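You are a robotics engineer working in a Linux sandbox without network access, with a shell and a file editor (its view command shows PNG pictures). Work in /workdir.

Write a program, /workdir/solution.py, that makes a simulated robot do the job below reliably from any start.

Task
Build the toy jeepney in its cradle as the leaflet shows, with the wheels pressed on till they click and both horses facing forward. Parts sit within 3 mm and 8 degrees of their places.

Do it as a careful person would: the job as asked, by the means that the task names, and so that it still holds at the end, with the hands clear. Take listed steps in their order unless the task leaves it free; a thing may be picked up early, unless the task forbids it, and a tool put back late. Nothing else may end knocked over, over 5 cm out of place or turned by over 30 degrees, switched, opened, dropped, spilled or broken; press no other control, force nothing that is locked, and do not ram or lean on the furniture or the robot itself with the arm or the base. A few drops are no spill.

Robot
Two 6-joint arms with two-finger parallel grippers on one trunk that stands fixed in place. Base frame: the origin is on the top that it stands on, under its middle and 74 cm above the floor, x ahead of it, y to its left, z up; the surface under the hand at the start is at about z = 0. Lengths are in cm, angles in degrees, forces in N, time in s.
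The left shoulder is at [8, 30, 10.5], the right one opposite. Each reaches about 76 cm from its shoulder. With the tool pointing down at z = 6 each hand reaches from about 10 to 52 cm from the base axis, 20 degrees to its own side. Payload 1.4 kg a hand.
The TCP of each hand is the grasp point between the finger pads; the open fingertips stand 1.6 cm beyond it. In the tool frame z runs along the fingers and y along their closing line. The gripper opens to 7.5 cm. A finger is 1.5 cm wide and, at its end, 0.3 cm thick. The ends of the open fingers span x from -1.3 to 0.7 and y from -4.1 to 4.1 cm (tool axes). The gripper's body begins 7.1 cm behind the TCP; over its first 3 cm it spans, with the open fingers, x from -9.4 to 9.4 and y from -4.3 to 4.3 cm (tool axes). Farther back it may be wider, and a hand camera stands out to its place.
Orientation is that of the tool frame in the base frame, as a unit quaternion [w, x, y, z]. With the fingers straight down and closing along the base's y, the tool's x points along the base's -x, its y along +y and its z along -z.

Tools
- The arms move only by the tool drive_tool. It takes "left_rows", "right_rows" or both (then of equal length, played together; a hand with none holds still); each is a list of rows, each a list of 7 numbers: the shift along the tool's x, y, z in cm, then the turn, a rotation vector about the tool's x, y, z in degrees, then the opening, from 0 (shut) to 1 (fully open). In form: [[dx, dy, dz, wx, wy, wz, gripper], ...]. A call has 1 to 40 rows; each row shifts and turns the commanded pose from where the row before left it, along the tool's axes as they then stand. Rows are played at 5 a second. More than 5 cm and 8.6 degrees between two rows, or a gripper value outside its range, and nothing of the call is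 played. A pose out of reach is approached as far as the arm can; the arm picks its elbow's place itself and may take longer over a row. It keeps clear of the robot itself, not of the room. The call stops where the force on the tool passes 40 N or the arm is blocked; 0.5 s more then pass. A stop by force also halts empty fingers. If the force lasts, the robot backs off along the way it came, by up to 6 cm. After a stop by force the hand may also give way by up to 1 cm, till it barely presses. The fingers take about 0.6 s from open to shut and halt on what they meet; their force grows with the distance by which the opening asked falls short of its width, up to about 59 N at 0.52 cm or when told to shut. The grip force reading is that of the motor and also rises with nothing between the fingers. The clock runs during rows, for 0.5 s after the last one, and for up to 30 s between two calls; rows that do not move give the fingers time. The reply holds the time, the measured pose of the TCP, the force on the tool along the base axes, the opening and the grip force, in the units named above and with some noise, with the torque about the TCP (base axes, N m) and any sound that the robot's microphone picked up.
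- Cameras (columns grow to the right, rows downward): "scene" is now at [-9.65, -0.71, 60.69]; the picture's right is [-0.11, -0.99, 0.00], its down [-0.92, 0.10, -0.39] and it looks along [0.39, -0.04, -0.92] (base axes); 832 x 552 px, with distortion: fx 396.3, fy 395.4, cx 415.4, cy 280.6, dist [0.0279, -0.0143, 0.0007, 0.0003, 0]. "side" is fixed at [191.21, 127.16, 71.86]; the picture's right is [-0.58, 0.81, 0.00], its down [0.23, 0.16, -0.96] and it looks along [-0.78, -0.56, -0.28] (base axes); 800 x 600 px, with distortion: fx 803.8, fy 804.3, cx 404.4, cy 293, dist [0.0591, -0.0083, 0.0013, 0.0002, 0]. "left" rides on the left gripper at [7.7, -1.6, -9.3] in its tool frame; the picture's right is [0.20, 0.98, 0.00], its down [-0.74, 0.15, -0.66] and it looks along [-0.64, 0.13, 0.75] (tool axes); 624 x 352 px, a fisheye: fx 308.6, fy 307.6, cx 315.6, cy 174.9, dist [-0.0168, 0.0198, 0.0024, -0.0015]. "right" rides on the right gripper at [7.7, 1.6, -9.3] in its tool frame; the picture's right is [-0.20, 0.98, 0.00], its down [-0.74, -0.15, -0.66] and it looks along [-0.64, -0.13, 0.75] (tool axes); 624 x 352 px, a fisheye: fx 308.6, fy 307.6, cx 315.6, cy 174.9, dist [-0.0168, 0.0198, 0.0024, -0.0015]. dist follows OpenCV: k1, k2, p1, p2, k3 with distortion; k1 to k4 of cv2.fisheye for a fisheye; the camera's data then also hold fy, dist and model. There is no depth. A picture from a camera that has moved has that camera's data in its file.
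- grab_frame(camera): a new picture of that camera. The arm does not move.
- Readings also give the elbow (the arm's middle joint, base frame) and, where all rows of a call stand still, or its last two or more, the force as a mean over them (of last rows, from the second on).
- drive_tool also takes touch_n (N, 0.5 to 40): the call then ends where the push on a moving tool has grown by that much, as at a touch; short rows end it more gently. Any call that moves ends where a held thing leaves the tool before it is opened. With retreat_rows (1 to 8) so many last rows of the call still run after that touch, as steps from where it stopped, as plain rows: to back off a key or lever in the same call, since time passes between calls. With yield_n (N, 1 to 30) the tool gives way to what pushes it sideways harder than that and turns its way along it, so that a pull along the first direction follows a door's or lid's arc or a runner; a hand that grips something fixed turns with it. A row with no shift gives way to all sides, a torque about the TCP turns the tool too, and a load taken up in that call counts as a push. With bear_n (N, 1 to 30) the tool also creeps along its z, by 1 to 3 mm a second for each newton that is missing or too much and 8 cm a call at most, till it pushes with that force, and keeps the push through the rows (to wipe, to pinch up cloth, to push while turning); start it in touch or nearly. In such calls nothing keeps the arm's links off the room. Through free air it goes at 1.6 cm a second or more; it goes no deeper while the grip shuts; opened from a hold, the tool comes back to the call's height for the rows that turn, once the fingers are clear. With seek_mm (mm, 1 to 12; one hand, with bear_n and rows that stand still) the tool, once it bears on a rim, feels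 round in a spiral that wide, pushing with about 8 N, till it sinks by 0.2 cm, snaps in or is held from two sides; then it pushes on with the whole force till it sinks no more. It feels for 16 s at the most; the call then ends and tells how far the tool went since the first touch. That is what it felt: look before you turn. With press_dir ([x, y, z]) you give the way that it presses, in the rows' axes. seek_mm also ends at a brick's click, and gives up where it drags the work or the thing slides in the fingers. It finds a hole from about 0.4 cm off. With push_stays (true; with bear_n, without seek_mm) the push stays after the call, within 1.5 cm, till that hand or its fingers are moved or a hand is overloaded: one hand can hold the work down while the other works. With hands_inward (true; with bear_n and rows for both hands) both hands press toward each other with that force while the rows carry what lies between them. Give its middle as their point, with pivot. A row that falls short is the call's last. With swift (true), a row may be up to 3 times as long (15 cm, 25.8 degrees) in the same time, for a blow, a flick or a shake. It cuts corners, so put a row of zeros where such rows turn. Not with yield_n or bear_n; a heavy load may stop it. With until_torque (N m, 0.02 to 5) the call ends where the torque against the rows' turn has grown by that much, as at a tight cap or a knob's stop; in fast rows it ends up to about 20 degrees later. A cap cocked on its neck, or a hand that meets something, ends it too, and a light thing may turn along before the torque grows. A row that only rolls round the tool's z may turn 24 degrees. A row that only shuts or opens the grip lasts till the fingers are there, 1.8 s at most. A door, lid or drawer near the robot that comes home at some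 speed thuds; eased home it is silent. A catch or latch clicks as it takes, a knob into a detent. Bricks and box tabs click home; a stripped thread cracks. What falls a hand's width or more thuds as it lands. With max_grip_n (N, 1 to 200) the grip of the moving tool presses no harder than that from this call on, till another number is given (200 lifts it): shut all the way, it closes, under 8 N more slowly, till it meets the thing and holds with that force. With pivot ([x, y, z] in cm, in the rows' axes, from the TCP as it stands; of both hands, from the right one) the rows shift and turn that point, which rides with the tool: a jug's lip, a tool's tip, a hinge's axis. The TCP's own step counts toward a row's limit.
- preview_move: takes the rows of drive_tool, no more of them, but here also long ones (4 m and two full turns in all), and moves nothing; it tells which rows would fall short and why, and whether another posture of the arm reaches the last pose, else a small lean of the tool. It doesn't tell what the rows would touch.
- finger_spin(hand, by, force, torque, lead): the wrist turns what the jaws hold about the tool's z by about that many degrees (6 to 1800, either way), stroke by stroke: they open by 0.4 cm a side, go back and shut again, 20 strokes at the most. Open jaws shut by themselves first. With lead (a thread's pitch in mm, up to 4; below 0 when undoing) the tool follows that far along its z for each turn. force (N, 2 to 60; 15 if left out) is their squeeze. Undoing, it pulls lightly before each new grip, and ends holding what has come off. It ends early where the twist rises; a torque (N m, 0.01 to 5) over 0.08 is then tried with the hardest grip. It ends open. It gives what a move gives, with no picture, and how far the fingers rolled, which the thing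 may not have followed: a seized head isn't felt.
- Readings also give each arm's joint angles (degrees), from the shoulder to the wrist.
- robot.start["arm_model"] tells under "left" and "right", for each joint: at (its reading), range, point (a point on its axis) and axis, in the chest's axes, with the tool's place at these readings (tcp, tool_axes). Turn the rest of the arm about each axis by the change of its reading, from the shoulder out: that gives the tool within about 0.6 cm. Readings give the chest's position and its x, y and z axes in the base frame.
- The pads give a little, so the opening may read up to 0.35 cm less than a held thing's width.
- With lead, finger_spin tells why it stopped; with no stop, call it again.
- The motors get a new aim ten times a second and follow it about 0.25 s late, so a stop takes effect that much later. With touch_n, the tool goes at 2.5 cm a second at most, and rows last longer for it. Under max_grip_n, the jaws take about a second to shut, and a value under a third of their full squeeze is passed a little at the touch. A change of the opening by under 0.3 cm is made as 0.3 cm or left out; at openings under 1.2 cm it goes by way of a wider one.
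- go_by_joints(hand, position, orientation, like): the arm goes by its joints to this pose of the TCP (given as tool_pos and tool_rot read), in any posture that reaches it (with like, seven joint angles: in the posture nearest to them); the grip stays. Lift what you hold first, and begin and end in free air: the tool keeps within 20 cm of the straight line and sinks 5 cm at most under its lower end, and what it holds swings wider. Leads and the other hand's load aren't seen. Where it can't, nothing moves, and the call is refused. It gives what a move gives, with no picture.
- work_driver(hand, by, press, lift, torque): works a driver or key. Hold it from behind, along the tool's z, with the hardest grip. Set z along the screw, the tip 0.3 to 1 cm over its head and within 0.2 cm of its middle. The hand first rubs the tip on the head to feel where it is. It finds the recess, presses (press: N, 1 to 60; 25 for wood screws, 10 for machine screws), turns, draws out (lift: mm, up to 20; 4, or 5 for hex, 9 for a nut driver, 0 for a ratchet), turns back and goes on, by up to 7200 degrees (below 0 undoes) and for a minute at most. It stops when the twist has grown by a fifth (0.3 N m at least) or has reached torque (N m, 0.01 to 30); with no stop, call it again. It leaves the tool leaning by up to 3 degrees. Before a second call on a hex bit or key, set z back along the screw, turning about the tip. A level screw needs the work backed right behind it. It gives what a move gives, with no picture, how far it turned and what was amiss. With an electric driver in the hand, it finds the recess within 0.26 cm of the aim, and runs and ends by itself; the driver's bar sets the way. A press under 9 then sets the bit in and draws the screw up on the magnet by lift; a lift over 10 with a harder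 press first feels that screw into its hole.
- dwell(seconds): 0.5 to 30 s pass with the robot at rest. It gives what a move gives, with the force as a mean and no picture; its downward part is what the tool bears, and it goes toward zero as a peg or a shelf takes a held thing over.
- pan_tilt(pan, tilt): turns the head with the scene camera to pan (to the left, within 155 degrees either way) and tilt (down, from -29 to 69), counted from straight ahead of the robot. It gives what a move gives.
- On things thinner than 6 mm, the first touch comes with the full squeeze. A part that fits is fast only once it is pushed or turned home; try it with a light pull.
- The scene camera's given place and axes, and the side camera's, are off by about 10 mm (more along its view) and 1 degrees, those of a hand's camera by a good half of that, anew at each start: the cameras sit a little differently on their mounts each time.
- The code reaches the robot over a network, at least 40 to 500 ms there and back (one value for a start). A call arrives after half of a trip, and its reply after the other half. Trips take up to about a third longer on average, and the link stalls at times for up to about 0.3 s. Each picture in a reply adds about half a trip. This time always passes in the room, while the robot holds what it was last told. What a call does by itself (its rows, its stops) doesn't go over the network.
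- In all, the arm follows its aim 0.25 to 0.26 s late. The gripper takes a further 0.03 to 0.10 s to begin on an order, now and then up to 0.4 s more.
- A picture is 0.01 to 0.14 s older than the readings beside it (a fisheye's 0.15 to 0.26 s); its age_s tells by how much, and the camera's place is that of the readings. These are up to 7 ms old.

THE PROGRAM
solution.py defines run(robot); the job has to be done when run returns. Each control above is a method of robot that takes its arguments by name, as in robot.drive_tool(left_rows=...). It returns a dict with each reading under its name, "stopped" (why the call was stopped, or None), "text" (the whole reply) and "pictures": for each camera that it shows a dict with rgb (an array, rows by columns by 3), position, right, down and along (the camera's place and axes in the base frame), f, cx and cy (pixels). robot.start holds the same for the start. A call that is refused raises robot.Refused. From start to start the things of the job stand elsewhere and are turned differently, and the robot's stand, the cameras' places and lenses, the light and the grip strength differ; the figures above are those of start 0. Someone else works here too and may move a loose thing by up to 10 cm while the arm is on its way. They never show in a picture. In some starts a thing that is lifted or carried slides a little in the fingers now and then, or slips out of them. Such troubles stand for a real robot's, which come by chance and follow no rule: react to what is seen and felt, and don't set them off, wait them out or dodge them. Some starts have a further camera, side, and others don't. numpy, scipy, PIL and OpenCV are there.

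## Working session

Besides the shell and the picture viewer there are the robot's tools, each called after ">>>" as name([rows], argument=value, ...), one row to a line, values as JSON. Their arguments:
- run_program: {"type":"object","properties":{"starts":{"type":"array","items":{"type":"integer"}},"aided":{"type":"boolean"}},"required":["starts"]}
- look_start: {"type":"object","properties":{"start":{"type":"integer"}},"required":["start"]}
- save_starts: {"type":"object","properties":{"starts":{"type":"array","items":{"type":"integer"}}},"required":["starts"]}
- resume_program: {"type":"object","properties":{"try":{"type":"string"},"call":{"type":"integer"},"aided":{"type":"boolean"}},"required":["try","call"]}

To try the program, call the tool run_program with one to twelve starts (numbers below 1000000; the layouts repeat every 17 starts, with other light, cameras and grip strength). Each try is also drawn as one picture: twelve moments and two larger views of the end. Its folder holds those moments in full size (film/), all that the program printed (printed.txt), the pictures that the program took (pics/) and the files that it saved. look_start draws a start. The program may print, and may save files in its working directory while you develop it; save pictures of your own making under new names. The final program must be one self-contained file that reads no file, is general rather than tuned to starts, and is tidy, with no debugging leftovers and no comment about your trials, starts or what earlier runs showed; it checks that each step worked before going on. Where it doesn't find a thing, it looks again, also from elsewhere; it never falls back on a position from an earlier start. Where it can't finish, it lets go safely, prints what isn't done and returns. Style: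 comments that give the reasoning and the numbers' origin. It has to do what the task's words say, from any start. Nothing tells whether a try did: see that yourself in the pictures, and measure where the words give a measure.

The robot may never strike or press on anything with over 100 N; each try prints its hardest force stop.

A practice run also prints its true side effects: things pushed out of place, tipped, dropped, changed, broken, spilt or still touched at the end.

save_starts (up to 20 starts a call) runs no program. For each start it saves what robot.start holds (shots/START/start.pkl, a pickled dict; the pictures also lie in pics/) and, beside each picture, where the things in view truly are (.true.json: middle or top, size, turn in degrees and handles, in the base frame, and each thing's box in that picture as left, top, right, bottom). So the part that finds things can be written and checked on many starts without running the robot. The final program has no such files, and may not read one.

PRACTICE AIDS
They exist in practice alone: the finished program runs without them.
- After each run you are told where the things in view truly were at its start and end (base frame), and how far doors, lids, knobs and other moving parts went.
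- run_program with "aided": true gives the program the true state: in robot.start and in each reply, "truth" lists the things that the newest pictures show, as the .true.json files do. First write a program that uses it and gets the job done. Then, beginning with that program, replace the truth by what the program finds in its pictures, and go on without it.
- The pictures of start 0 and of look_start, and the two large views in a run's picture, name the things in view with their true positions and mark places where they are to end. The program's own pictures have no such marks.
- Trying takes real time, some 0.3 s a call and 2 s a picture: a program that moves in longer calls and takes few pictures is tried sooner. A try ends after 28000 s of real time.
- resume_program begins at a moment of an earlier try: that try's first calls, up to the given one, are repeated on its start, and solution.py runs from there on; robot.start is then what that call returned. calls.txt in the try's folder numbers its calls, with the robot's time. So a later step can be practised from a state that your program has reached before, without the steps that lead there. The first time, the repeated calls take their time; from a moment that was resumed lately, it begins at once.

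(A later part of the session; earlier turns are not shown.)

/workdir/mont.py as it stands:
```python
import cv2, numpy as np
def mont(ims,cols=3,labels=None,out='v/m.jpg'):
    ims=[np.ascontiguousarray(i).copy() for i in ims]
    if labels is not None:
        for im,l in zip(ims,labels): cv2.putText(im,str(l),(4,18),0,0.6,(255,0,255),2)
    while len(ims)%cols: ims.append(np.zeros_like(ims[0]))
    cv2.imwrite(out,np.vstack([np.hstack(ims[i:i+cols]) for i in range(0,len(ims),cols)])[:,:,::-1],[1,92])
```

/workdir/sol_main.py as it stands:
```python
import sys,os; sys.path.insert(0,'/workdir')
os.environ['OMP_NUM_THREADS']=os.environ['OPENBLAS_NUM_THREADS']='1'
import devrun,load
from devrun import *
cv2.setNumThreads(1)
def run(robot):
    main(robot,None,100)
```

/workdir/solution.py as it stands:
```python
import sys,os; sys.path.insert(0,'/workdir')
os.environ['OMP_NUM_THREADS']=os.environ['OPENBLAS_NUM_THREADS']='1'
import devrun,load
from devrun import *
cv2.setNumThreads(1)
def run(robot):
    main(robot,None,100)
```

```bash
cd /workdir && cat src/m_seat.py src/h_arm.py
```

```text
# ----------------------------------------------------------------------------------------------
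# Bringing a held part into its seat. The play there is 1.5 mm, and friction leaves the arm about
# as far from where it is sent. So the part pecks at the seat, and each miss improves the next aim.
# ----------------------------------------------------------------------------------------------
def likeliest_hole(misses, sight, across, play):
    """The offset to try next, given those at which the part has met the rim; `across` projects onto
    the ways in which it can miss. Pictures err by 1 mm, and by 1.5 mm more along the line of sight."""
    errors = np.random.default_rng(0).standard_t(4, (250, 4))
    spots = (0.1 * errors[:, :3] + 0.15 * errors[:, 3:] * sight) @ across
    spots = np.vstack([sign * spots[np.linalg.norm(spots, axis=1) < 0.5] for sign in SIDES])
    chance = np.prod(1 - 0.9 * ramp(cdist(spots, misses @ across), 1.3 * play, 0.7 * play), axis=1)
    return spots[(ramp(cdist(spots, spots), 1.6 * play, 0.4 * play) @ chance).argmax()]


# How high the rim or the pegs stand over a seat, if not the 0.72 cm of most slots.
SEAT_DEPTH = {"roof": 0.55, "sign": 0.6, "bench": 0.82, "bonnet": 0.82}


class Seating:
    def __init__(self, arm, seat):
        self.arm, self.seat, self.part, self.way = arm, seat, arm.load, unit(way_out_of(seat))
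        self.on_axle = abs(self.way @ UP) < 0.5
        self.depth, self.play = (1.05, 0.19) if self.on_axle else (SEAT_DEPTH.get(self.part.kind, 0.72), 0.15)
        self.above = max(self.depth + 0.35, 1.1)
        self.aside, self.misses, self.lead, self.hovers = np.zeros(3), [], None, False
        # The camera sees a panel edge-on and can't tell well where its ends are. So it goes in toe
        # first, slides up to the slot's end and then lowers its heel, as one does by hand.
        on_chassis = seat.holder is not None and seat.holder.kind == "chassis"
        self.toe_first = on_chassis and self.part.kind == "panel"
        self.toe = toe = np.array([7.46 * np.sign(self.part.local[0, 0]) * self.toe_first, 0, 0])
        self.heel_up = shift(toe - 0.5 * unit(toe)) @ pose(rot(3 * DEG * np.cross(UP, unit(toe)))) @ shift(-toe)
        # Such a panel can't miss lengthwise, and nor can the roof.
        lengthwise = seat_pose(seat)[:3, 0] * (on_chassis and self.part.kind in ("panel", "roof"))
        self.across = np.eye(3) - np.outer(self.way, self.way) - np.outer(lengthwise, lengthwise)

    def aim(self, gap, stance=None):
        """The tool's pose with the part `gap` cm short of its seat."""
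        stance = self.heel_up if stance is None else stance
        return shift(gap * self.way + self.aside) @ seat_pose(self.seat) @ stance @ inv(self.part.local)

    def offset(self, q):
        """From the seat to the part, with the arm in this posture."""
        return apply(self.arm.hand.pose_at(q) @ self.part.local, self.toe) - apply(seat_pose(self.seat), self.toe)

    @property
    def short(self):
        return self.offset(self.arm.q) @ self.way

    def lower(self, to, stance=None):
        """Goes down in short steps, so as not to press hard on a rim; False if held up."""
        arm = self.arm
        for _ in range(6):
            before, step = self.short, min(self.short - to, 0.33)
            if step < 0.12 or self.way @ arm.force > 12:
                break
            arm.glide(self.aim(before - step, stance), 0.2)
            trace("seated", self, arm, self.seat)
            if before - self.short < step / 3:
                break
        return self.short < to + 0.27

    def lifted(self):
        """Commands that draw the part straight out and bring it over the present aim."""
        out = shift((self.above - self.short) * self.way) @ self.arm.hand.pose
        return [self.arm.command_for(T, self.lead) for T in (out, self.aim(self.above))]

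    def hover(self):
        """Brings the part to rest over the present aim, and notes the arm's lead in free air."""
        self.arm.settle(self.aim(self.above - 0.05), 0.11)
        self.lead, self.hovers = self.arm.lead, True
        trace("hover", self, self.arm, self.seat)

    def peck(self):
        """One try; True if the part has gone home. Half of the arm's error at the rim is taken to
        come back the next time: the rest is chance."""
        arm, rise, self.hovers = self.arm, [self.arm.command] if self.hovers else self.lifted(), False
        arm.play(rise + between_poses(rise[-1], arm.command_for(self.aim(self.depth - 0.45), self.lead), 0.17, 1))
        trace("peck", self, arm, self.seat)
        met, error, way = arm.q, arm.lead - self.lead, self.way @ arm.reading[:3, :3]
        seems_in = not self.on_axle and self.short < self.depth - 0.1
        if self.press() if self.on_axle else seems_in and self.go_home():
            return True
        self.misses.append(met)
        self.lead += 0.5 * (error - np.r_[way * (error[:3] @ way), 0, 0, 0])
        sight = unit(seat_pose(self.seat)[:3, 3] - arm.hand.camera.pose[:3, 3])
        self.aside = likeliest_hole(np.array([self.offset(q) for q in self.misses]), sight, self.across, self.play)
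        if seems_in:        # where the tool was held up, the robot may have taken back its command
            arm.play(self.lifted())
            self.hover()
        return False

    def go_home(self):
        """Lowers the part to the bottom; False if it is held up, or has slid off the rim."""
        arm = self.arm
        if self.toe_first:
            if not self.lower(0.2):
                return False
            slide = arm.line_to(shift(seat_pose(self.seat)[:3, :3] @ unit(self.toe) * 0.8) @ arm.hand.pose, 0.25)
            arm.play(slide + arm.line_to(self.aim(0.25, shift(0.3 * unit(self.toe))), 0.2, slide[-1]))
            trace("seated", self, arm, self.seat)
        if not self.lower(-0.05, np.eye(4)):
            return False
        astray = self.part.pose[:3, 3] - seat_pose(self.seat)[:3, 3] - self.aside
        if np.linalg.norm(astray @ self.across) > 0.5:
            return False
        if not self.toe_first:
            self.centre(self.aim(self.short + 0.1))
            trace("seated", self, arm, self.seat)
        return True

    def centre(self, T):
        """On its way down, friction leads the arm up to 2 mm aside. That is made up before letting go:
        nothing stops the roof lengthwise, and the play of parts that sit on other parts adds up."""
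        middle = apply(self.part.local, self.part.shape.centre)
        for _ in range(5 if self.part.kind == "roof" else 2):
            if np.linalg.norm((apply(T, middle) - apply(self.arm.hand.pose, middle))[:2]) > 0.07:
                self.arm.glide(T, 0.2)

    def press(self):
        """Pushes a wheel along its axle, harder and harder, until it is heard to click. Grip and cradle
        give 0.3 mm a newton or more; a wheel that stays shorter than that has missed the axle's tip,
        and a harder push would only tilt the chassis."""
        arm, unloaded, clicks = self.arm, self.arm.reading, self.arm.clicks
        for newtons, within in ((10, 0.25), (16, 0.15), (22, 0), (28, -0.15), (34, 0)):
            stopped = arm.lean(newtons, -self.way, unloaded)
            trace("press", newtons, self.short, untwist(inv(unloaded) @ arm.reading) / spread(1, 1))
            if stopped or arm.clicks > clicks or not -1.2 < self.short < within:
                break
        arm.relax()
        return arm.clicks > clicks


# ----------------------------------------------------------------------------------------------
# Driving an arm.
# ----------------------------------------------------------------------------------------------
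STAND_OFF = 4.5     # cm along the fingers from which a grip is begun, and to which the hand leaves


class Setback(Exception):
    """A step did not work out; the caller looks again and makes a new plan."""


class Impasse(Setback):
    """There is no plan to be made."""


class Misfit(Setback):
    """A part does not go into its seat."""


def between_poses(A, B, cm, degrees):
    """Poses from A (left out) to B in a straight line, in steps no greater than these."""
    step = untwist(inv(A) @ B)
    count = int(max(np.linalg.norm(step[:3]) / cm, np.linalg.norm(step[3:]) / (degrees * DEG))) + 1
    return [A @ twist(step * (k + 1) / count) for k in range(count)]


class Arm:
    """Rows move the commanded pose, which is not read back: it is reckoned here."""
    GIVE = np.array([0.2, 0.2, 0.2, 3.0, 3.0, 3.0]) * DEG / 100     # how the joints yield, per N cm

    def __init__(self, robot, world, hand):
        self.robot, self.world, self.hand, self.name = robot, world, hand, hand.name
        self.clicks = 0
        self.read(robot.start)
        self.command, self.opening, self.held_width = self.reading, OPEN, 0

    def read(self, reply):
        self.reply, self.reading = reply, quaternion_pose(reply, self.name)
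        self.q, self.width = self.hand.links.inverse(self.reading)[0][0], reply[self.name + "_width"]
        self.clicks += "heard: snap" in reply["text"]
        self.to_present()

    def to_present(self):
        self.hand.stand_at(self.q, self.width)

    @property
    def load(self):
        return next((thing for thing in self.world.things if thing.known and thing.holder is self.hand), None)

    @property
    def force(self):
        return np.array(self.reply[self.name + "_ft_force"])

    @property
    def lead(self):
        """The step from the reading to the command; it makes up for the joints' sag and friction."""
        return untwist(inv(self.reading) @ self.command)

    def in_free_air(self):
        """Here the lead is small. If it seems great, a stop has put the reckoning off."""
        if np.linalg.norm(self.lead / spread(1.5, 3)) > 1:
            self.command = self.reading

    def play(self, poses):
        """One row for each pose (of the readings), and a row at rest. True if it was cut short."""
        path = [self.command]
        for T in [*poses, None]:
            path += between_poses(path[-1], path[-1] if T is None else T, 4.95, 8.5)
        steps = [untwist(inv(A) @ B) for A, B in zip(path, path[1:])]
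        rows = [[*map(float, np.r_[step[:3], step[3:] / DEG]), float(self.opening / OPEN)] for step in steps]
        for k in range(0, len(rows), 40):
            try:
                self.read(self.robot.drive_tool(**{self.name + "_rows": rows[k:k + 40]}))
            except self.robot.Refused as refusal:
                raise Setback(f"a move was refused ({refusal})") from refusal
            stopped = self.reply["stopped"] or "out of reach" in self.reply["text"]
            self.command = self.reading if stopped else path[min(k + 40, len(rows))]
            trace("play", self, rows[k:k + 40], {})
            if self.load and self.width < self.held_width / 2:
                self.load.fall()
                raise Setback("a part slipped out of the fingers")
            if stopped:
                return True
        return False

    def open_to(self, width):
        self.opening = min(width, OPEN)
        self.play([self.command])

    def command_for(self, T, lead):
        q, room = self.hand.posture(T)
        if room < -2 * DEG:
            raise Setback("out of reach")
        return self.hand.links.forward(q)[0][0] @ twist(lead)

    def line_to(self, T, pace, start=None):
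        """Commands that lead straight to a true pose at `pace` cm a row, keeping the present lead."""
        return between_poses(self.command if start is None else start, self.command_for(T, self.lead), pace, 4 * pace)

    def glide(self, T, pace=1.0):
        return self.play(self.line_to(T, pace))

    def stood_off(self, T):
        """The pose drawn back along the fingers, as far as the joints allow."""
        poses = [T @ shift(0, 0, -share * STAND_OFF) for share in (1, 0.75, 0.5)]
        return next((X for X in poses if self.hand.posture(X)[1] > 0.5 * DEG), poses[-1])

    def let_go(self, width):
        """Opens and draws back. A row that only opens lasts till the fingers are open."""
        self.opening = min(width, OPEN)
        self.play([self.command, *self.line_to(self.stood_off(self.hand.pose), 0.8)])

    def miss(self, T):
        """How far (cm) the fingers are from a true pose; a turn counts at 5 cm of lever."""
        step = untwist(inv(self.hand.pose) @ T)
        return np.linalg.norm(step[:3]) + 5 * np.linalg.norm(step[3:])

    def settle(self, T, within=0.08):
        """Friction leaves the arm up to 2 mm short; a second or third go makes that up."""
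        for _ in range(3):
            if self.miss(T) > within and self.glide(T):
                raise Setback("the arm was stopped")

    def leading(self, command, force, step=np.zeros(6)):
        """The command, changed so that the pads push harder by `force` (N, base axes) and the tool
        makes a small `step`. The wrist yields by some 10 degrees under 25 N: it has to lead by that."""
        links, force = self.hand.links, self.reading[:3, :3].T @ force
        by_joint = links.jacobian(self.q)
        lead = np.linalg.solve(by_joint, step) + self.GIVE * (by_joint.T @ np.r_[force, np.cross(PAD, force)])
        return links.forward(links.inverse(command)[0][0] + lead)[0][0]

    def lean(self, newtons, way, unloaded):
        """Pushes with this force along `way`, and brings the tool back to the line and the attitude
        of the reading `unloaded`. One call gets most of the way there."""
        gone = (apply(self.reading, PAD) - apply(unloaded, PAD)) @ way
        more = (newtons + way @ self.force) * way
        goal = self.leading(self.command, more, untwist(inv(self.reading) @ shift(gone * way) @ unloaded))
        return self.play(between_poses(self.command, goal, 0.7, 2.5))

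    def relax(self):
        """Takes the command's lead back, so that the tool no longer pushes."""
        self.play(between_poses(self.command, self.reading, 1.6, 5))

    def travel(self, goal, opening=None):
        """Goes to a posture by a free way, the slower the nearer it passes things."""
        widest = max(self.width, opening or 0)
        space = Space(self.world, self.hand, widest)
        found = space.route(self.q, goal, 1.2) or space.route(self.q, goal, 0.4)
        if found is None:
            raise Setback("no free way")
        q, clear = found
        T = self.hand.links.forward(q)[0]
        lengths = np.linalg.norm(np.diff(T[:, :3, 3], axis=0), axis=1)
        angles = Rotation.from_matrix(T[:-1, :3, :3].transpose(0, 2, 1) @ T[1:, :3, :3]).magnitude()
        pace = np.clip(0.3 + 0.2 * np.minimum(clear[:-1], clear[1:]), 0.3, 1)
        rows = np.r_[0, np.cumsum(np.maximum(lengths / 4.6, angles / (7.8 * DEG)) / pace + 1e-6)]
        marks = np.linspace(0, rows[-1], int(rows[-1]) + 2)[1:]
        self.opening = self.opening if opening is None else min(opening, OPEN)
        if self.play(self.hand.links.forward(np.stack([np.interp(marks, rows, joint) for joint in q.T], 1))[0]):
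            raise Setback("the arm was stopped")
        self.in_free_air()

    def shoot(self):
        self.in_free_air()
        reply = self.robot.grab_frame(camera=self.name)
        self.clicks += "heard: snap" in reply["text"]
        return Shot(self.hand, self.q, self.width, View(reply["pictures"][self.name], self.hand.tints))
```

```bash
cd /workdir && sed -i 's/main(robot,None,100)/main(robot,None,130)/' sol_main.py && cp sol_main.py solution.py && rm -rf src_015 && cp -r src src_015 && ls STOP 2>/dev/null; cat ev.sh; cat load.py | head -20
```

```text
grep -E "MOVE|SETBACK|CHECKP|   drag|NOWAY|stopped in|END|Error" $(ls -d runs/*$1)/log.txt | sed -E 's/ +/ /g; s/grip (-?[0-9.]+ ){3}\|/g/; s/CHECKPOINT/CK/; s/ call.*//; s/ [0-9.]+m / /' | awk '/^CK/{printf "[%s]",$2; next}{print}' | cut -c1-150
import glob,pickle,time,os,sys
TR={'print':False,'log':[]}
def trace(what,*a):
    if 'hook' in TR: TR['hook'](what,*a)
for f in sorted(glob.glob('/workdir/src/*.py')): exec(compile(open(f).read(),f,'exec'))
np.set_printoptions(precision=2,suppress=True,linewidth=170)
from mont import mont
def draw(world,shot,scale=1,crop=None,gam=.8,scene=None):
    if scene is None:
        shot.hand.stand_at(shot.q,shot.width); scene=world.scene(shot.hand)
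    im=cv2.resize((255*np.clip(shot.view.image/255.,0,1)**gam).astype(np.uint8),None,fx=scale,fy=scale,interpolation=cv2.INTER_CUBIC)
    for j in range(len(scene)):
        e=Edges(shot.view,[scene[j]]+scene[:j]+scene[j+1:],3/scale,2000)
        q=np.rint((e.pixels+.5)*scale-.5).astype(int); im[q[:,1],q[:,0]]=(255,0,255)
    if crop: x,y,w,h=[int(c*scale) for c in crop]; im=im[y:y+h,x:x+w]
    return im
NAMES={'jeepney chassis':'chassis','jeepney leaflet':'leaflet','toy roof':'roof','toy bonnet':'bonnet','toy bench':'bench','route sign':'sign','parts board':'board','toy wheel':'wheel','side panel':'panel','toy horse':'horse','windscreen':'windscreen'}
def survey(s):
    start=pickle.load(open(f'/workdir/shots/{s%17}/start.pkl','rb'))
    _,L=pickle.load(open(sorted(glob.glob(f'/workdir/runs/00[678]_start{s}/log.pkl'))[-1],'rb'))
```

>>> run_program(starts=[85,88,99,101,89,94,93,87,95,98,97,100], aided=true)

```text
start 85: the program ran to its end; ended at 1295 s after 408 calls; force stops 0; side effects: none; picture: runs/015_start85/film.png
truly, at the start (base frame, cm): side panel middle [37.3, 23.8, 3.9], turned -50.0 degrees; toy horse middle [46.6, 14.0, 2.6], turned 40.0 degrees; toy bench middle [60.1, 12.7, 1.1], turned 65.0 degrees; side panel middle [8.5, -16.2, 3.9], turned -42.0 degrees; toy horse middle [18.1, -25.6, 2.6], turned -132.0 degrees; toy bench middle [59.3, 21.9, 1.1], turned -135.0 degrees; windscreen middle [40.7, 9.0, 3.9], turned -50.0 degrees; toy bonnet middle [39.5, 42.0, 2.0], turned -93.0 degrees; toy roof middle [-9.7, -25.1, 1.5], turned -150.0 degrees; route sign middle [36.2, 4.0, 1.3], turned -144.0 degrees; toy wheel middle [28.4, 21.9, 3.0], turned -50.0 degrees; toy wheel middle [33.9, 15.4, 3.0], turned -50.0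 degrees; toy wheel middle [10.6, -7.3, 3.0], turned 138.0 degrees; toy wheel middle [17.0, -13.0, 3.0], turned 138.0 degrees; parts board middle [36.8, 18.1, 0.8], turned -140.0 degrees; jeepney leaflet middle [43.5, -23.8, 13.3], turned -134.0 degrees
truly, at the end (base frame, cm): side panel middle [37.7, 23.4, 3.9], turned -49.0 degrees; toy horse middle [47.3, 13.7, 2.6], turned 41.0 degrees; toy bench middle [34.5, -3.3, 5.9], turned -45.0 degrees; side panel middle [27.3, -9.8, 4.3], turned -90.0 degrees; toy horse middle [18.1, -25.7, 2.6], turned -132.0 degrees; toy bench middle [31.8, -6.1, 5.9], turned 135.0 degrees; windscreen middle [26.0, 2.4, 7.9], turned -45.0 degrees; toy bonnet middle [22.8, 5.5, 6.8], turned -45.0 degrees; toy roof middle [-9.7, -25.1, 1.5], turned -150.0 degrees; route sign middle [13.7, -2.0, 1.3], turned -158.0 degrees; toy wheel middle [26.3, 9.1, 3.0], turned -45.0 degrees; toy wheel middle [37.7, -2.1, 3.0], turned 135.0 degrees; toy wheel middle [19.2, 1.9, 3.0], turned 135.0 degrees; toy wheel middle [30.5, -9.3, 3.0], turned -45.0 degrees
Stopped, as the panel was not found. Not in place: panel, panel, roof, sign, horse, horse.

start 88: the program ran to its end; ended at 2039 s after 728 calls; force stops 0; side effects: none; picture: runs/015_start88/film.png
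truly, at the start (base frame, cm): side panel middle [58.2, 33.5, 3.9], turned -55.0 degrees; toy horse middle [66.6, 22.9, 2.6], turned 35.0 degrees; toy bench middle [79.4, 28.9, 1.1], turned -64.0 degrees; side panel middle [24.1, 1.7, 3.9], turned -45.0 degrees; toy horse middle [33.2, -8.3, 2.6], turned -135.0 degrees; toy bench middle [79.2, 47.6, 1.1], turned 165.0 degrees; windscreen middle [60.3, 18.4, 3.9], turned -55.0 degrees; toy bonnet middle [42.8, 55.9, 2.0], turned -21.0 degrees; toy roof middle [26.3, -17.3, 1.5], turned 121.0 degrees; route sign middle [33.5, 28.8, 1.3], turned -151.0 degrees; toy wheel middle [49.2, 32.3, 3.0], turned -55.0 degrees; toy wheel middle [54.1, 25.4, 3.0], turned -55.0 degrees; toy wheel middle [26.8, 10.4, 3.0], turned 135.0 degrees; toy wheel middle [32.8, 4.4, 3.0], turned 135.0 degrees; jeepney chassis middle [46.7, 16.9, 3.8], turned -45.0 degrees; parts board middle [57.3, 27.9, 0.8], turned -145.0 degrees
truly, at the end (base frame, cm): side panel middle [52.3, 16.5, 7.9], turned -45.0 degrees; toy horse middle [10.7, 4.0, 1.8], turned -97.0 degrees; toy bench middle [49.5, 11.5, 5.9], turned -45.0 degrees; side panel middle [47.2, 11.5, 7.9], turned -45.0 degrees; toy horse middle [38.1, 23.4, 10.0], turned -45.0 degrees; toy bench middle [52.2, 14.3, 5.9], turned 135.0 degrees; windscreen middle [43.7, 20.1, 7.9], turned -45.0 degrees; toy bonnet middle [40.6, 23.1, 6.8], turned -45.0 degrees; toy roof middle [49.1, 14.7, 11.9], turned -45.0 degrees; route sign middle [44.1, 19.7, 12.9], turned -45.0 degrees; toy wheel middle [44.1, 26.8, 3.0], turned -45.0 degrees; toy wheel middle [55.4, 15.5, 3.0], turned 135.0 degrees; toy wheel middle [36.9, 19.6, 3.0], turned 135.0 degrees; toy wheel middle [48.2, 8.3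, 3.0], turned -45.0 degrees
Stopped, as the horse was not found. Not in place: horse.

start 99: the program ran to its end; ended at 2241 s after 878 calls; force stops 0; side effects: jeep roof is still touched; picture: runs/015_start99/film.png
truly, at the start (base frame, cm): side panel middle [45.5, 20.0, 3.9], turned -42.0 degrees; toy horse middle [56.0, 11.5, 2.6], turned 48.0 degrees; toy bench middle [42.0, 34.7, 1.1], turned 108.0 degrees; side panel middle [12.4, -13.2, 3.9], turned -51.0 degrees; toy horse middle [20.3, -24.2, 2.6], turned -141.0 degrees; toy bench middle [74.8, 18.1, 1.1], turned 46.0 degrees; windscreen middle [50.8, 5.8, 3.9], turned -42.0 degrees; toy bonnet middle [55.2, 37.7, 2.0], turned -130.0 degrees; toy roof middle [-9.0, -22.3, 1.5], turned -127.0 degrees; route sign middle [5.2, 8.2, 1.3], turned 6.0 degrees; toy wheel middle [36.9, 16.9, 3.0], turned -42.0 degrees; toy wheel middle [43.3, 11.2, 3.0], turned -42.0 degrees; toy wheel middle [16.0, -4.9, 3.0], turned 129.0 degrees; toy wheel middle [21.3, -11.5, 3.0], turned 129.0 degrees; parts board middle [45.8, 14.3, 0.8], turned -132.0 degrees; jeepney chassis middle [29.1, -0.8, 3.8], turned -45.0 degrees
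truly, at the end (base frame, cm): side panel middle [34.6, -1.2, 7.9], turned -45.0 degrees; toy horse middle [16.8, 13.8, 1.2], turned -44.0 degrees; toy bench middle [34.5, -3.4, 5.9], turned 136.0 degrees; side panel middle [29.6, -6.3, 7.9], turned -44.0 degrees; toy horse middle [20.5, 5.6, 10.0], turned -45.0 degrees; toy bench middle [31.8, -6.2, 5.9], turned 135.0 degrees; windscreen middle [26.0, 2.3, 7.9], turned -45.0 degrees; toy bonnet middle [22.9, 5.3, 6.8], turned -45.0 degrees; toy roof middle [26.7, 29.9, 4.1], turned 25.0 degrees; route sign middle [9.0, 9.9, 1.3], turned 24.0 degrees; toy wheel middle [26.3, 9.1, 3.0], turned -44.0 degrees; toy wheel middle [37.7, -2.1, 3.0], turned -44.0 degrees; toy wheel middle [19.2, 1.8, 3.0], turned 135.0 degrees; parts board middle [45.8, 14.3, 0.8], turned -132.0 degrees; jeepney chassis middle [29.1, -0.8, 3.8], turned -45.0 degrees
time up

start 101: the program ran to its end; ended at 2172 s after 811 calls; force stops 0; side effects: none; picture: runs/015_start101/film.png
truly, at the start (base frame, cm): side panel middle [56.3, 33.2, 3.9], turned -50.0 degrees; toy horse middle [65.5, 23.3, 2.6], turned 40.0 degrees; toy bench middle [61.4, 42.3, 1.1], turned 113.0 degrees; side panel middle [14.6, 5.5, 3.9], turned -29.0 degrees; toy horse middle [26.1, -1.7, 2.6], turned -119.0 degrees; toy bench middle [80.7, 30.8, 1.1], turned 3.0 degrees; windscreen middle [59.7, 18.3, 3.9], turned -50.0 degrees; toy bonnet middle [68.6, 51.9, 2.0], turned 37.0 degrees; toy roof middle [24.4, -22.9, 1.5], turned 77.0 degrees; route sign middle [60.6, 8.7, 1.3], turned -35.0 degrees; toy wheel middle [47.4, 31.3, 3.0], turned -50.0 degrees; toy wheel middle [52.9, 24.8, 3.0], turned -50.0 degrees; toy wheel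 middle [14.8, 14.6, 3.0], turned 151.0 degrees; toy wheel middle [22.2, 10.5, 3.0], turned 151.0 degrees; jeepney chassis middle [43.2, 13.4, 3.8], turned -45.0 degrees; parts board middle [55.8, 27.5, 0.8], turned -140.0 degrees
truly, at the end (base frame, cm): side panel middle [48.7, 13.0, 7.9], turned -45.0 degrees; toy horse middle [14.1, -6.8, 0.4], turned 66.0 degrees; toy bench middle [45.9, 8.0, 5.9], turned 135.0 degrees; side panel middle [43.8, 7.9, 7.9], turned -45.0 degrees; toy horse middle [26.1, -1.7, 2.6], turned -119.0 degrees; toy bench middle [48.6, 10.7, 5.9], turned -44.0 degrees; windscreen middle [40.2, 16.4, 7.9], turned -45.0 degrees; toy bonnet middle [37.1, 19.5, 6.8], turned -45.0 degrees; toy roof middle [45.6, 11.0, 11.9], turned -45.0 degrees; route sign middle [22.7, 37.8, 1.3], turned 53.0 degrees; toy wheel middle [40.5, 23.3, 3.0], turned -45.0 degrees; toy wheel middle [51.9, 12.0, 3.0], turned -45.0 degrees; toy wheel middle [33.4, 16.0, 3.0], turned 135.0 degrees; toy wheel middle [44.7, 4.8, 3.0], turned -45.0 degrees
Stopped, as the sign was not found. Not in place: sign, horse, horse.

start 89: the program ran to its end; ended at 2041 s after 1016 calls; force stops 0; side effects: none; picture: runs/015_start89/film.png
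truly, at the start (base frame, cm): side panel middle [55.0, 45.1, 3.9], turned -45.0 degrees; toy horse middle [65.0, 36.1, 2.6], turned 45.0 degrees; toy bench middle [54.7, 23.9, 1.1], turned 114.0 degrees; side panel middle [25.9, 4.1, 3.9], turned -27.0 degrees; toy horse middle [37.6, -2.7, 2.6], turned -117.0 degrees; toy bench middle [66.4, 46.4, 1.1], turned 149.0 degrees; windscreen middle [59.6, 30.6, 3.9], turned -45.0 degrees; toy bonnet middle [56.1, 61.3, 2.0], turned 63.0 degrees; toy roof middle [16.4, -8.4, 1.5], turned -51.0 degrees; route sign middle [41.9, 9.8, 1.8], turned -58.0 degrees; toy wheel middle [46.3, 42.5, 3.0], turned -45.0 degrees; toy wheel middle [52.3, 36.5, 3.0], turned -45.0 degrees; toy wheel middle [25.8, 13.2, 3.0], turned 153.0 degrees; toy wheel middle [33.3, 9.3, 3.0], turned 153.0 degrees; parts board middle [31.3, 5.8, 0.8], turned -117.0 degrees; jeepney leaflet middle [59.7, -2.1, 13.3], turned -133.0 degrees
truly, at the end (base frame, cm): side panel middle [48.7, 20.0, 7.9], turned -45.0 degrees; toy horse middle [36.8, 29.1, 10.0], turned -44.0 degrees; toy bench middle [45.8, 15.0, 5.9], turned 135.0 degrees; side panel middle [43.7, 14.9, 7.9], turned -45.0 degrees; toy horse middle [34.5, 26.8, 10.0], turned -46.0 degrees; toy bench middle [48.6, 17.7, 5.9], turned 135.0 degrees; windscreen middle [40.0, 23.5, 7.9], turned -45.0 degrees; toy bonnet middle [37.0, 26.6, 6.8], turned -45.0 degrees; toy roof middle [45.5, 18.1, 11.9], turned -45.0 degrees; route sign middle [24.3, -12.1, 1.3], turned -84.0 degrees; toy wheel middle [40.5, 30.3, 3.0], turned -45.0 degrees; toy wheel middle [51.8, 19.0, 3.0], turned -45.0 degrees; toy wheel middle [33.3, 23.1, 3.0], turned 135.0 degrees; toy wheel middle [44.6, 11.8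, 3.0], turned 135.0 degrees
Stopped, as the parts keep getting disturbed. Not in place: sign.

start 94: the program ran to its end; ended at 1577 s after 634 calls; force stops 0; side effects: none; picture: runs/015_start94/film.png
truly, at the start (base frame, cm): side panel middle [53.4, 43.2, 3.9], turned -45.0 degrees; toy horse middle [63.5, 34.2, 2.6], turned 45.0 degrees; toy bench middle [61.0, 49.3, 1.1], turned -24.0 degrees; side panel middle [25.4, 7.4, 3.9], turned -26.0 degrees; toy horse middle [37.2, 0.7, 2.6], turned -116.0 degrees; toy bench middle [54.1, 21.7, 1.1], turned -42.0 degrees; windscreen middle [58.1, 28.7, 3.9], turned -45.0 degrees; toy bonnet middle [76.1, 41.0, 2.0], turned 29.0 degrees; toy roof middle [20.1, -15.9, 1.5], turned 46.0 degrees; route sign middle [15.5, 1.8, 1.3], turned 7.0 degrees; toy wheel middle [44.7, 40.5, 3.0], turned -45.0 degrees; toy wheel middle [50.8, 34.6, 3.0], turned -45.0 degrees; toy wheel middle [25.1, 16.4, 3.0], turned 154.0 degrees; toy wheel middle [32.7, 12.7, 3.0], turned 154.0 degrees; parts board middle [30.8, 9.2, 0.8], turned -116.0 degrees; jeepney leaflet middle [63.1, -1.8, 13.3], turned -137.0 degrees
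truly, at the end (base frame, cm): side panel middle [48.7, 20.0, 7.9], turned -44.0 degrees; toy horse middle [63.8, 34.1, 2.6], turned 45.0 degrees; toy bench middle [48.6, 17.9, 5.9], turned -45.0 degrees; side panel middle [43.8, 15.0, 7.9], turned -44.0 degrees; toy horse middle [28.4, 42.0, 1.8], turned -1.0 degrees; toy bench middle [45.9, 15.1, 5.9], turned -44.0 degrees; windscreen middle [40.1, 23.5, 7.9], turned -45.0 degrees; toy bonnet middle [37.0, 26.6, 6.8], turned -44.0 degrees; toy roof middle [45.6, 18.1, 11.9], turned -45.0 degrees; route sign middle [40.5, 23.1, 12.9], turned 136.0 degrees; toy wheel middle [40.4, 30.3, 3.0], turned -45.0 degrees; toy wheel middle [51.9, 19.1, 3.0], turned -45.0 degrees; toy wheel middle [33.3, 23.1, 3.0], turned 135.0 degrees; toy wheel middle [44.7, 11.9, 3.0], turned 135.0 degrees
Stopped, as the horse was not found. Not in place: horse, horse.

start 93: the program ran to its end; ended at 1659 s after 803 calls; force stops 0; side effects: none; picture: runs/015_start93/film.png
truly, at the start (base frame, cm): side panel middle [58.0, 28.7, 3.9], turned -44.0 degrees; toy horse middle [68.3, 19.9, 2.6], turned 46.0 degrees; toy bench middle [68.1, 33.3, 1.1], turned 158.0 degrees; side panel middle [23.4, 2.5, 3.9], turned -56.0 degrees; toy horse middle [30.4, -9.0, 2.6], turned -146.0 degrees; toy bench middle [69.9, 48.1, 1.1], turned 2.0 degrees; windscreen middle [63.0, 14.3, 3.9], turned -44.0 degrees; toy bonnet middle [52.3, 53.6, 2.0], turned -52.0 degrees; toy roof middle [21.1, -23.9, 1.5], turned -36.0 degrees; route sign middle [14.3, -9.9, 1.3], turned -122.0 degrees; toy wheel middle [49.4, 25.9, 3.0], turned -43.0 degrees; toy wheel middle [55.5, 20.0, 3.0], turned -43.0 degrees; toy wheel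 middle [27.6, 10.6, 3.0], turned 124.0 degrees; toy wheel middle [32.4, 3.5, 3.0], turned 124.0 degrees; jeepney chassis middle [43.2, 13.4, 3.8], turned -45.0 degrees; parts board middle [58.1, 23.1, 0.8], turned -134.0 degrees
truly, at the end (base frame, cm): side panel middle [48.6, 12.9, 7.9], turned -45.0 degrees; toy horse middle [36.8, 22.0, 10.0], turned -45.0 degrees; toy bench middle [48.5, 10.7, 5.9], turned 135.0 degrees; side panel middle [43.6, 7.9, 7.9], turned -45.0 degrees; toy horse middle [34.5, 19.8, 10.0], turned -47.0 degrees; toy bench middle [45.8, 7.9, 5.9], turned -45.0 degrees; windscreen middle [40.0, 16.4, 7.9], turned -45.0 degrees; toy bonnet middle [37.0, 19.5, 6.8], turned -46.0 degrees; toy roof middle [14.0, -8.0, 1.5], turned -96.0 degrees; route sign middle [25.9, 32.0, 1.3], turned 24.0 degrees; toy wheel middle [40.5, 23.2, 3.0], turned -45.0 degrees; toy wheel middle [51.8, 11.9, 3.0], turned -45.0 degrees; toy wheel middle [33.3, 16.0, 3.0], turned 135.0 degrees; toy wheel middle [44.6, 4.7, 3.0], turned -45.0 degrees
Stopped, as the parts keep getting disturbed. Not in place: roof, sign.

start 87: the program ran to its end; ended at 1527 s after 603 calls; force stops 0; side effects: none; picture: runs/015_start87/film.png
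truly, at the start (base frame, cm): side panel middle [54.2, 37.0, 3.9], turned -44.0 degrees; toy horse middle [64.5, 28.2, 2.6], turned 46.0 degrees; toy bench middle [56.9, 12.0, 1.1], turned 158.0 degrees; side panel middle [21.6, 2.3, 3.9], turned -43.0 degrees; toy horse middle [31.0, -7.4, 2.6], turned -133.0 degrees; toy bench middle [76.0, 17.6, 1.1], turned -127.0 degrees; windscreen middle [59.2, 22.6, 3.9], turned -44.0 degrees; toy bonnet middle [74.8, 37.4, 2.0], turned 136.0 degrees; toy roof middle [18.6, -16.8, 1.5], turned -79.0 degrees; route sign middle [45.2, 25.2, 1.3], turned 67.0 degrees; toy wheel middle [45.6, 34.1, 3.0], turned -43.0 degrees; toy wheel middle [51.8, 28.3, 3.0], turned -43.0 degrees; toy wheel middle [23.9, 11.1, 3.0], turned 137.0 degrees; toy wheel middle [30.1, 5.3, 3.0], turned 137.0 degrees; jeepney chassis middle [43.2, 13.4, 3.8], turned -45.0 degrees; parts board middle [54.4, 31.3, 0.8], turned -134.0 degrees
truly, at the end (base frame, cm): side panel middle [48.7, 13.0, 7.9], turned -45.0 degrees; toy horse middle [36.7, 22.1, 10.0], turned -45.0 degrees; toy bench middle [45.9, 8.1, 5.9], turned 136.0 degrees; side panel middle [43.7, 8.0, 7.9], turned -45.0 degrees; toy horse middle [34.4, 19.8, 10.0], turned -45.0 degrees; toy bench middle [48.6, 10.8, 5.9], turned 135.0 degrees; windscreen middle [40.1, 16.5, 7.9], turned -45.0 degrees; toy bonnet middle [37.0, 19.5, 6.8], turned -45.0 degrees; toy roof middle [45.5, 11.1, 11.9], turned -45.0 degrees; route sign middle [40.5, 16.1, 12.9], turned 135.0 degrees; toy wheel middle [40.4, 23.3, 3.0], turned -44.0 degrees; toy wheel middle [51.8, 12.0, 3.0], turned 135.0 degrees; toy wheel middle [33.3, 16.0, 3.0], turned 135.0 degrees; toy wheel middle [44.7, 4.8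, 3.0], turned -45.0 degrees
Stopped, as the panel was not found. Not in place: panel.

start 95: the program ran to its end; ended at 744 s after 353 calls; force stops 0; side effects: jeep bonnet is still touched; picture: runs/015_start95/film.png
truly, at the start (base frame, cm): side panel middle [30.2, 57.5, 3.9], turned -3.0 degrees; toy horse middle [43.7, 57.4, 2.6], turned 87.0 degrees; toy bench middle [37.7, 67.3, 1.1], turned -3.0 degrees; side panel middle [29.9, 10.3, 3.9], turned -1.0 degrees; toy horse middle [43.4, 9.2, 2.6], turned -91.0 degrees; toy bench middle [40.1, 75.7, 1.1], turned 96.0 degrees; windscreen middle [43.3, 49.7, 3.9], turned -3.0 degrees; toy bonnet middle [21.1, 73.2, 2.0], turned 113.0 degrees; toy roof middle [21.6, -5.1, 1.5], turned 132.0 degrees; route sign middle [37.4, 26.5, 1.3], turned -147.0 degrees; toy wheel middle [25.5, 49.7, 3.0], turned -3.0 degrees; toy wheel middle [33.9, 49.3, 3.0], turned -3.0 degrees; toy wheel middle [25.8, 18.4, 3.0], turned 178.0 degrees; toy wheel middle [34.3, 18.2, 3.0], turned 178.0 degrees; parts board middle [34.0, 53.3, 0.8], turned -93.0 degrees; jeepney chassis middle [31.1, 35.0, 3.8], turned 0.0 degrees
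truly, at the end (base frame, cm): side panel middle [30.3, 57.5, 3.9], turned -3.0 degrees; toy horse middle [43.8, 57.4, 2.6], turned 87.0 degrees; toy bench middle [36.7, 37.0, 5.9], turned -179.0 degrees; side panel middle [29.9, 10.3, 3.9], turned -1.0 degrees; toy horse middle [43.4, 9.2, 2.6], turned -91.0 degrees; toy bench middle [36.7, 33.2, 5.9], turned -180.0 degrees; windscreen middle [26.7, 35.0, 7.9], turned 0.0 degrees; toy bonnet middle [-18.0, 53.8, 25.3], turned 132.0 degrees; toy roof middle [21.6, -5.1, 1.5], turned 132.0 degrees; route sign middle [10.4, 9.8, 1.3], turned -179.0 degrees; toy wheel middle [22.1, 40.0, 3.0], turned 1.0 degrees; toy wheel middle [38.1, 40.2, 3.0], turned 1.0 degrees; toy wheel middle [22.2, 29.8, 3.0], turned -179.0 degrees; toy wheel middle [38.2, 30.0, 3.0], turned -179.0 degrees
Stopped, as no free way. Not in place: bonnet, panel, panel, roof, sign, horse, horse.

start 98: the program ran to its end; ended at 1811 s after 737 calls; force stops 0; side effects: none; picture: runs/015_start98/film.png
truly, at the start (base frame, cm): side panel middle [50.8, 49.5, 3.9], turned -50.0 degrees; toy horse middle [60.0, 39.5, 2.6], turned 40.0 degrees; toy bench middle [65.9, 28.3, 1.1], turned -46.0 degrees; side panel middle [21.8, 11.1, 3.9], turned -39.0 degrees; toy horse middle [31.8, 2.0, 2.6], turned -129.0 degrees; toy bench middle [73.9, 51.6, 1.1], turned -48.0 degrees; windscreen middle [54.0, 34.6, 3.9], turned -50.0 degrees; toy bonnet middle [61.9, 51.9, 2.0], turned -129.0 degrees; toy roof middle [20.8, -14.3, 1.5], turned -141.0 degrees; route sign middle [25.7, 24.4, 0.4], turned 152.0 degrees; toy wheel middle [41.9, 47.6, 3.0], turned -50.0 degrees; toy wheel middle [47.3, 41.1, 3.0], turned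 -50.0 degrees; toy wheel middle [23.6, 20.0, 3.0], turned 141.0 degrees; toy wheel middle [30.1, 14.7, 3.0], turned 141.0 degrees; parts board middle [50.3, 43.8, 0.8], turned -140.0 degrees; jeepney leaflet middle [62.1, -0.9, 13.3], turned -140.0 degrees
truly, at the end (base frame, cm): side panel middle [48.7, 20.1, 7.9], turned -45.0 degrees; toy horse middle [36.7, 29.0, 10.0], turned -45.0 degrees; toy bench middle [48.6, 17.8, 5.9], turned -44.0 degrees; side panel middle [43.7, 15.0, 7.9], turned -45.0 degrees; toy horse middle [21.7, 43.0, 1.2], turned -54.0 degrees; toy bench middle [45.9, 15.1, 5.9], turned -44.0 degrees; windscreen middle [40.2, 23.5, 7.9], turned -45.0 degrees; toy bonnet middle [37.0, 26.6, 6.8], turned -45.0 degrees; toy roof middle [45.7, 18.1, 11.9], turned -44.0 degrees; route sign middle [16.8, -8.5, 1.3], turned 96.0 degrees; toy wheel middle [40.4, 30.3, 3.0], turned -44.0 degrees; toy wheel middle [51.8, 19.1, 3.0], turned 136.0 degrees; toy wheel middle [33.3, 23.1, 3.0], turned 135.0 degrees; toy wheel middle [44.7, 11.8, 3.0], turned 135.0 degrees
Stopped, as the panel was not found. Not in place: panel, sign.

start 97: the program ran to its end; ended at 1218 s after 602 calls; force stops 0; side effects: none; picture: runs/015_start97/film.png
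truly, at the start (base frame, cm): side panel middle [21.9, 52.7, 3.9], turned -3.0 degrees; toy horse middle [35.4, 52.7, 2.6], turned 87.0 degrees; toy bench middle [10.0, 68.9, 1.1], turned 137.0 degrees; side panel middle [24.7, 12.5, 3.9], turned 6.0 degrees; toy horse middle [38.2, 13.1, 2.6], turned -84.0 degrees; toy bench middle [21.3, 75.6, 1.1], turned -10.0 degrees; windscreen middle [35.0, 45.1, 3.9], turned -3.0 degrees; toy bonnet middle [28.2, 63.8, 2.0], turned -171.0 degrees; toy roof middle [15.3, -2.9, 1.5], turned 134.0 degrees; route sign middle [29.8, 4.7, 1.3], turned 129.0 degrees; toy wheel middle [17.2, 45.0, 3.0], turned -3.0 degrees; toy wheel middle [25.7, 44.5, 3.0], turned -3.0 degrees; toy wheel middle [19.7, 20.0, 3.0], turned -175.0 degrees; toy wheel middle [28.1, 20.9, 3.0], turned -175.0 degrees; jeepney leaflet middle [53.3, 30.2, 13.3], turned -89.0 degrees; jeepney chassis middle [26.1, 35.0, 3.8], turned 0.0 degrees
truly, at the end (base frame, cm): side panel middle [22.5, 53.0, 3.9], turned 0.0 degrees; toy horse middle [35.9, 53.7, 2.6], turned 90.0 degrees; toy bench middle [31.8, 33.2, 5.9], turned 1.0 degrees; side panel middle [24.7, 12.5, 3.9], turned 5.0 degrees; toy horse middle [38.2, 13.1, 2.6], turned -85.0 degrees; toy bench middle [31.8, 37.1, 5.9], turned -179.0 degrees; windscreen middle [21.7, 35.0, 7.9], turned 1.0 degrees; toy bonnet middle [38.2, -3.8, 2.0], turned -47.0 degrees; toy roof middle [15.3, -2.9, 1.5], turned 134.0 degrees; route sign middle [29.8, 4.7, 1.3], turned 129.0 degrees; toy wheel middle [17.1, 40.0, 3.0], turned 1.0 degrees; toy wheel middle [33.1, 40.2, 3.0], turned 1.0 degrees; toy wheel middle [17.2, 29.8, 3.0], turned 1.0 degrees; toy wheel middle [33.2, 30.0, 3.0], turned -179.0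 degrees
Stopped, as the bonnet sits in the fingers otherwise than planned. Not in place: bonnet, panel, panel, roof, sign, horse, horse.

start 100: the program ran to its end; ended at 1800 s after 875 calls; force stops 0; side effects: none; picture: runs/015_start100/film.png
truly, at the start (base frame, cm): side panel middle [51.2, 40.7, 3.9], turned -41.0 degrees; toy horse middle [61.8, 32.3, 2.6], turned 49.0 degrees; toy bench middle [68.4, 41.9, 1.1], turned -179.0 degrees; side panel middle [17.0, 4.5, 3.9], turned -42.0 degrees; toy horse middle [26.5, -5.0, 2.6], turned -132.0 degrees; toy bench middle [28.9, 49.7, 1.1], turned -66.0 degrees; windscreen middle [56.7, 26.5, 3.9], turned -41.0 degrees; toy bonnet middle [56.5, 60.9, 2.0], turned -76.0 degrees; toy roof middle [14.6, -13.3, 1.5], turned 145.0 degrees; route sign middle [21.6, 33.3, 1.3], turned 145.0 degrees; toy wheel middle [42.7, 37.5, 3.0], turned -41.0 degrees; toy wheel middle [49.1, 31.9, 3.0], turned -41.0 degrees; toy wheel middle [19.1, 13.4, 3.0], turned 138.0 degrees; toy wheel middle [25.4, 7.7, 3.0], turned 138.0 degrees; jeepney leaflet middle [55.3, 0.7, 13.3], turned -140.0 degrees; parts board middle [22.6, 4.8, 0.8], turned -132.0 degrees
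truly, at the end (base frame, cm): side panel middle [41.6, 20.1, 7.9], turned -44.0 degrees; toy horse middle [29.6, 29.1, 10.0], turned -44.0 degrees; toy bench middle [41.5, 17.8, 5.9], turned 136.0 degrees; side panel middle [36.7, 14.9, 7.9], turned -44.0 degrees; toy horse middle [27.4, 26.8, 10.0], turned -45.0 degrees; toy bench middle [38.9, 15.0, 5.9], turned 136.0 degrees; windscreen middle [33.0, 23.5, 7.9], turned -44.0 degrees; toy bonnet middle [29.9, 26.6, 6.8], turned -44.0 degrees; toy roof middle [38.4, 18.2, 11.9], turned -44.0 degrees; route sign middle [11.9, -7.9, 1.3], turned 1.0 degrees; toy wheel middle [33.3, 30.3, 3.0], turned -44.0 degrees; toy wheel middle [44.8, 19.1, 3.0], turned -44.0 degrees; toy wheel middle [26.2, 23.0, 3.0], turned 136.0 degrees; toy wheel middle [37.7, 11.8, 3.0], turned 136.0 degrees; parts board middle [22.6, 4.8, 0.8], turned -132.0 degrees; jeepney leaflet middle [54.7, 1.1, 13.3], turned -142.0 degrees
Stopped, as the parts keep getting disturbed. Not in place: sign.
```

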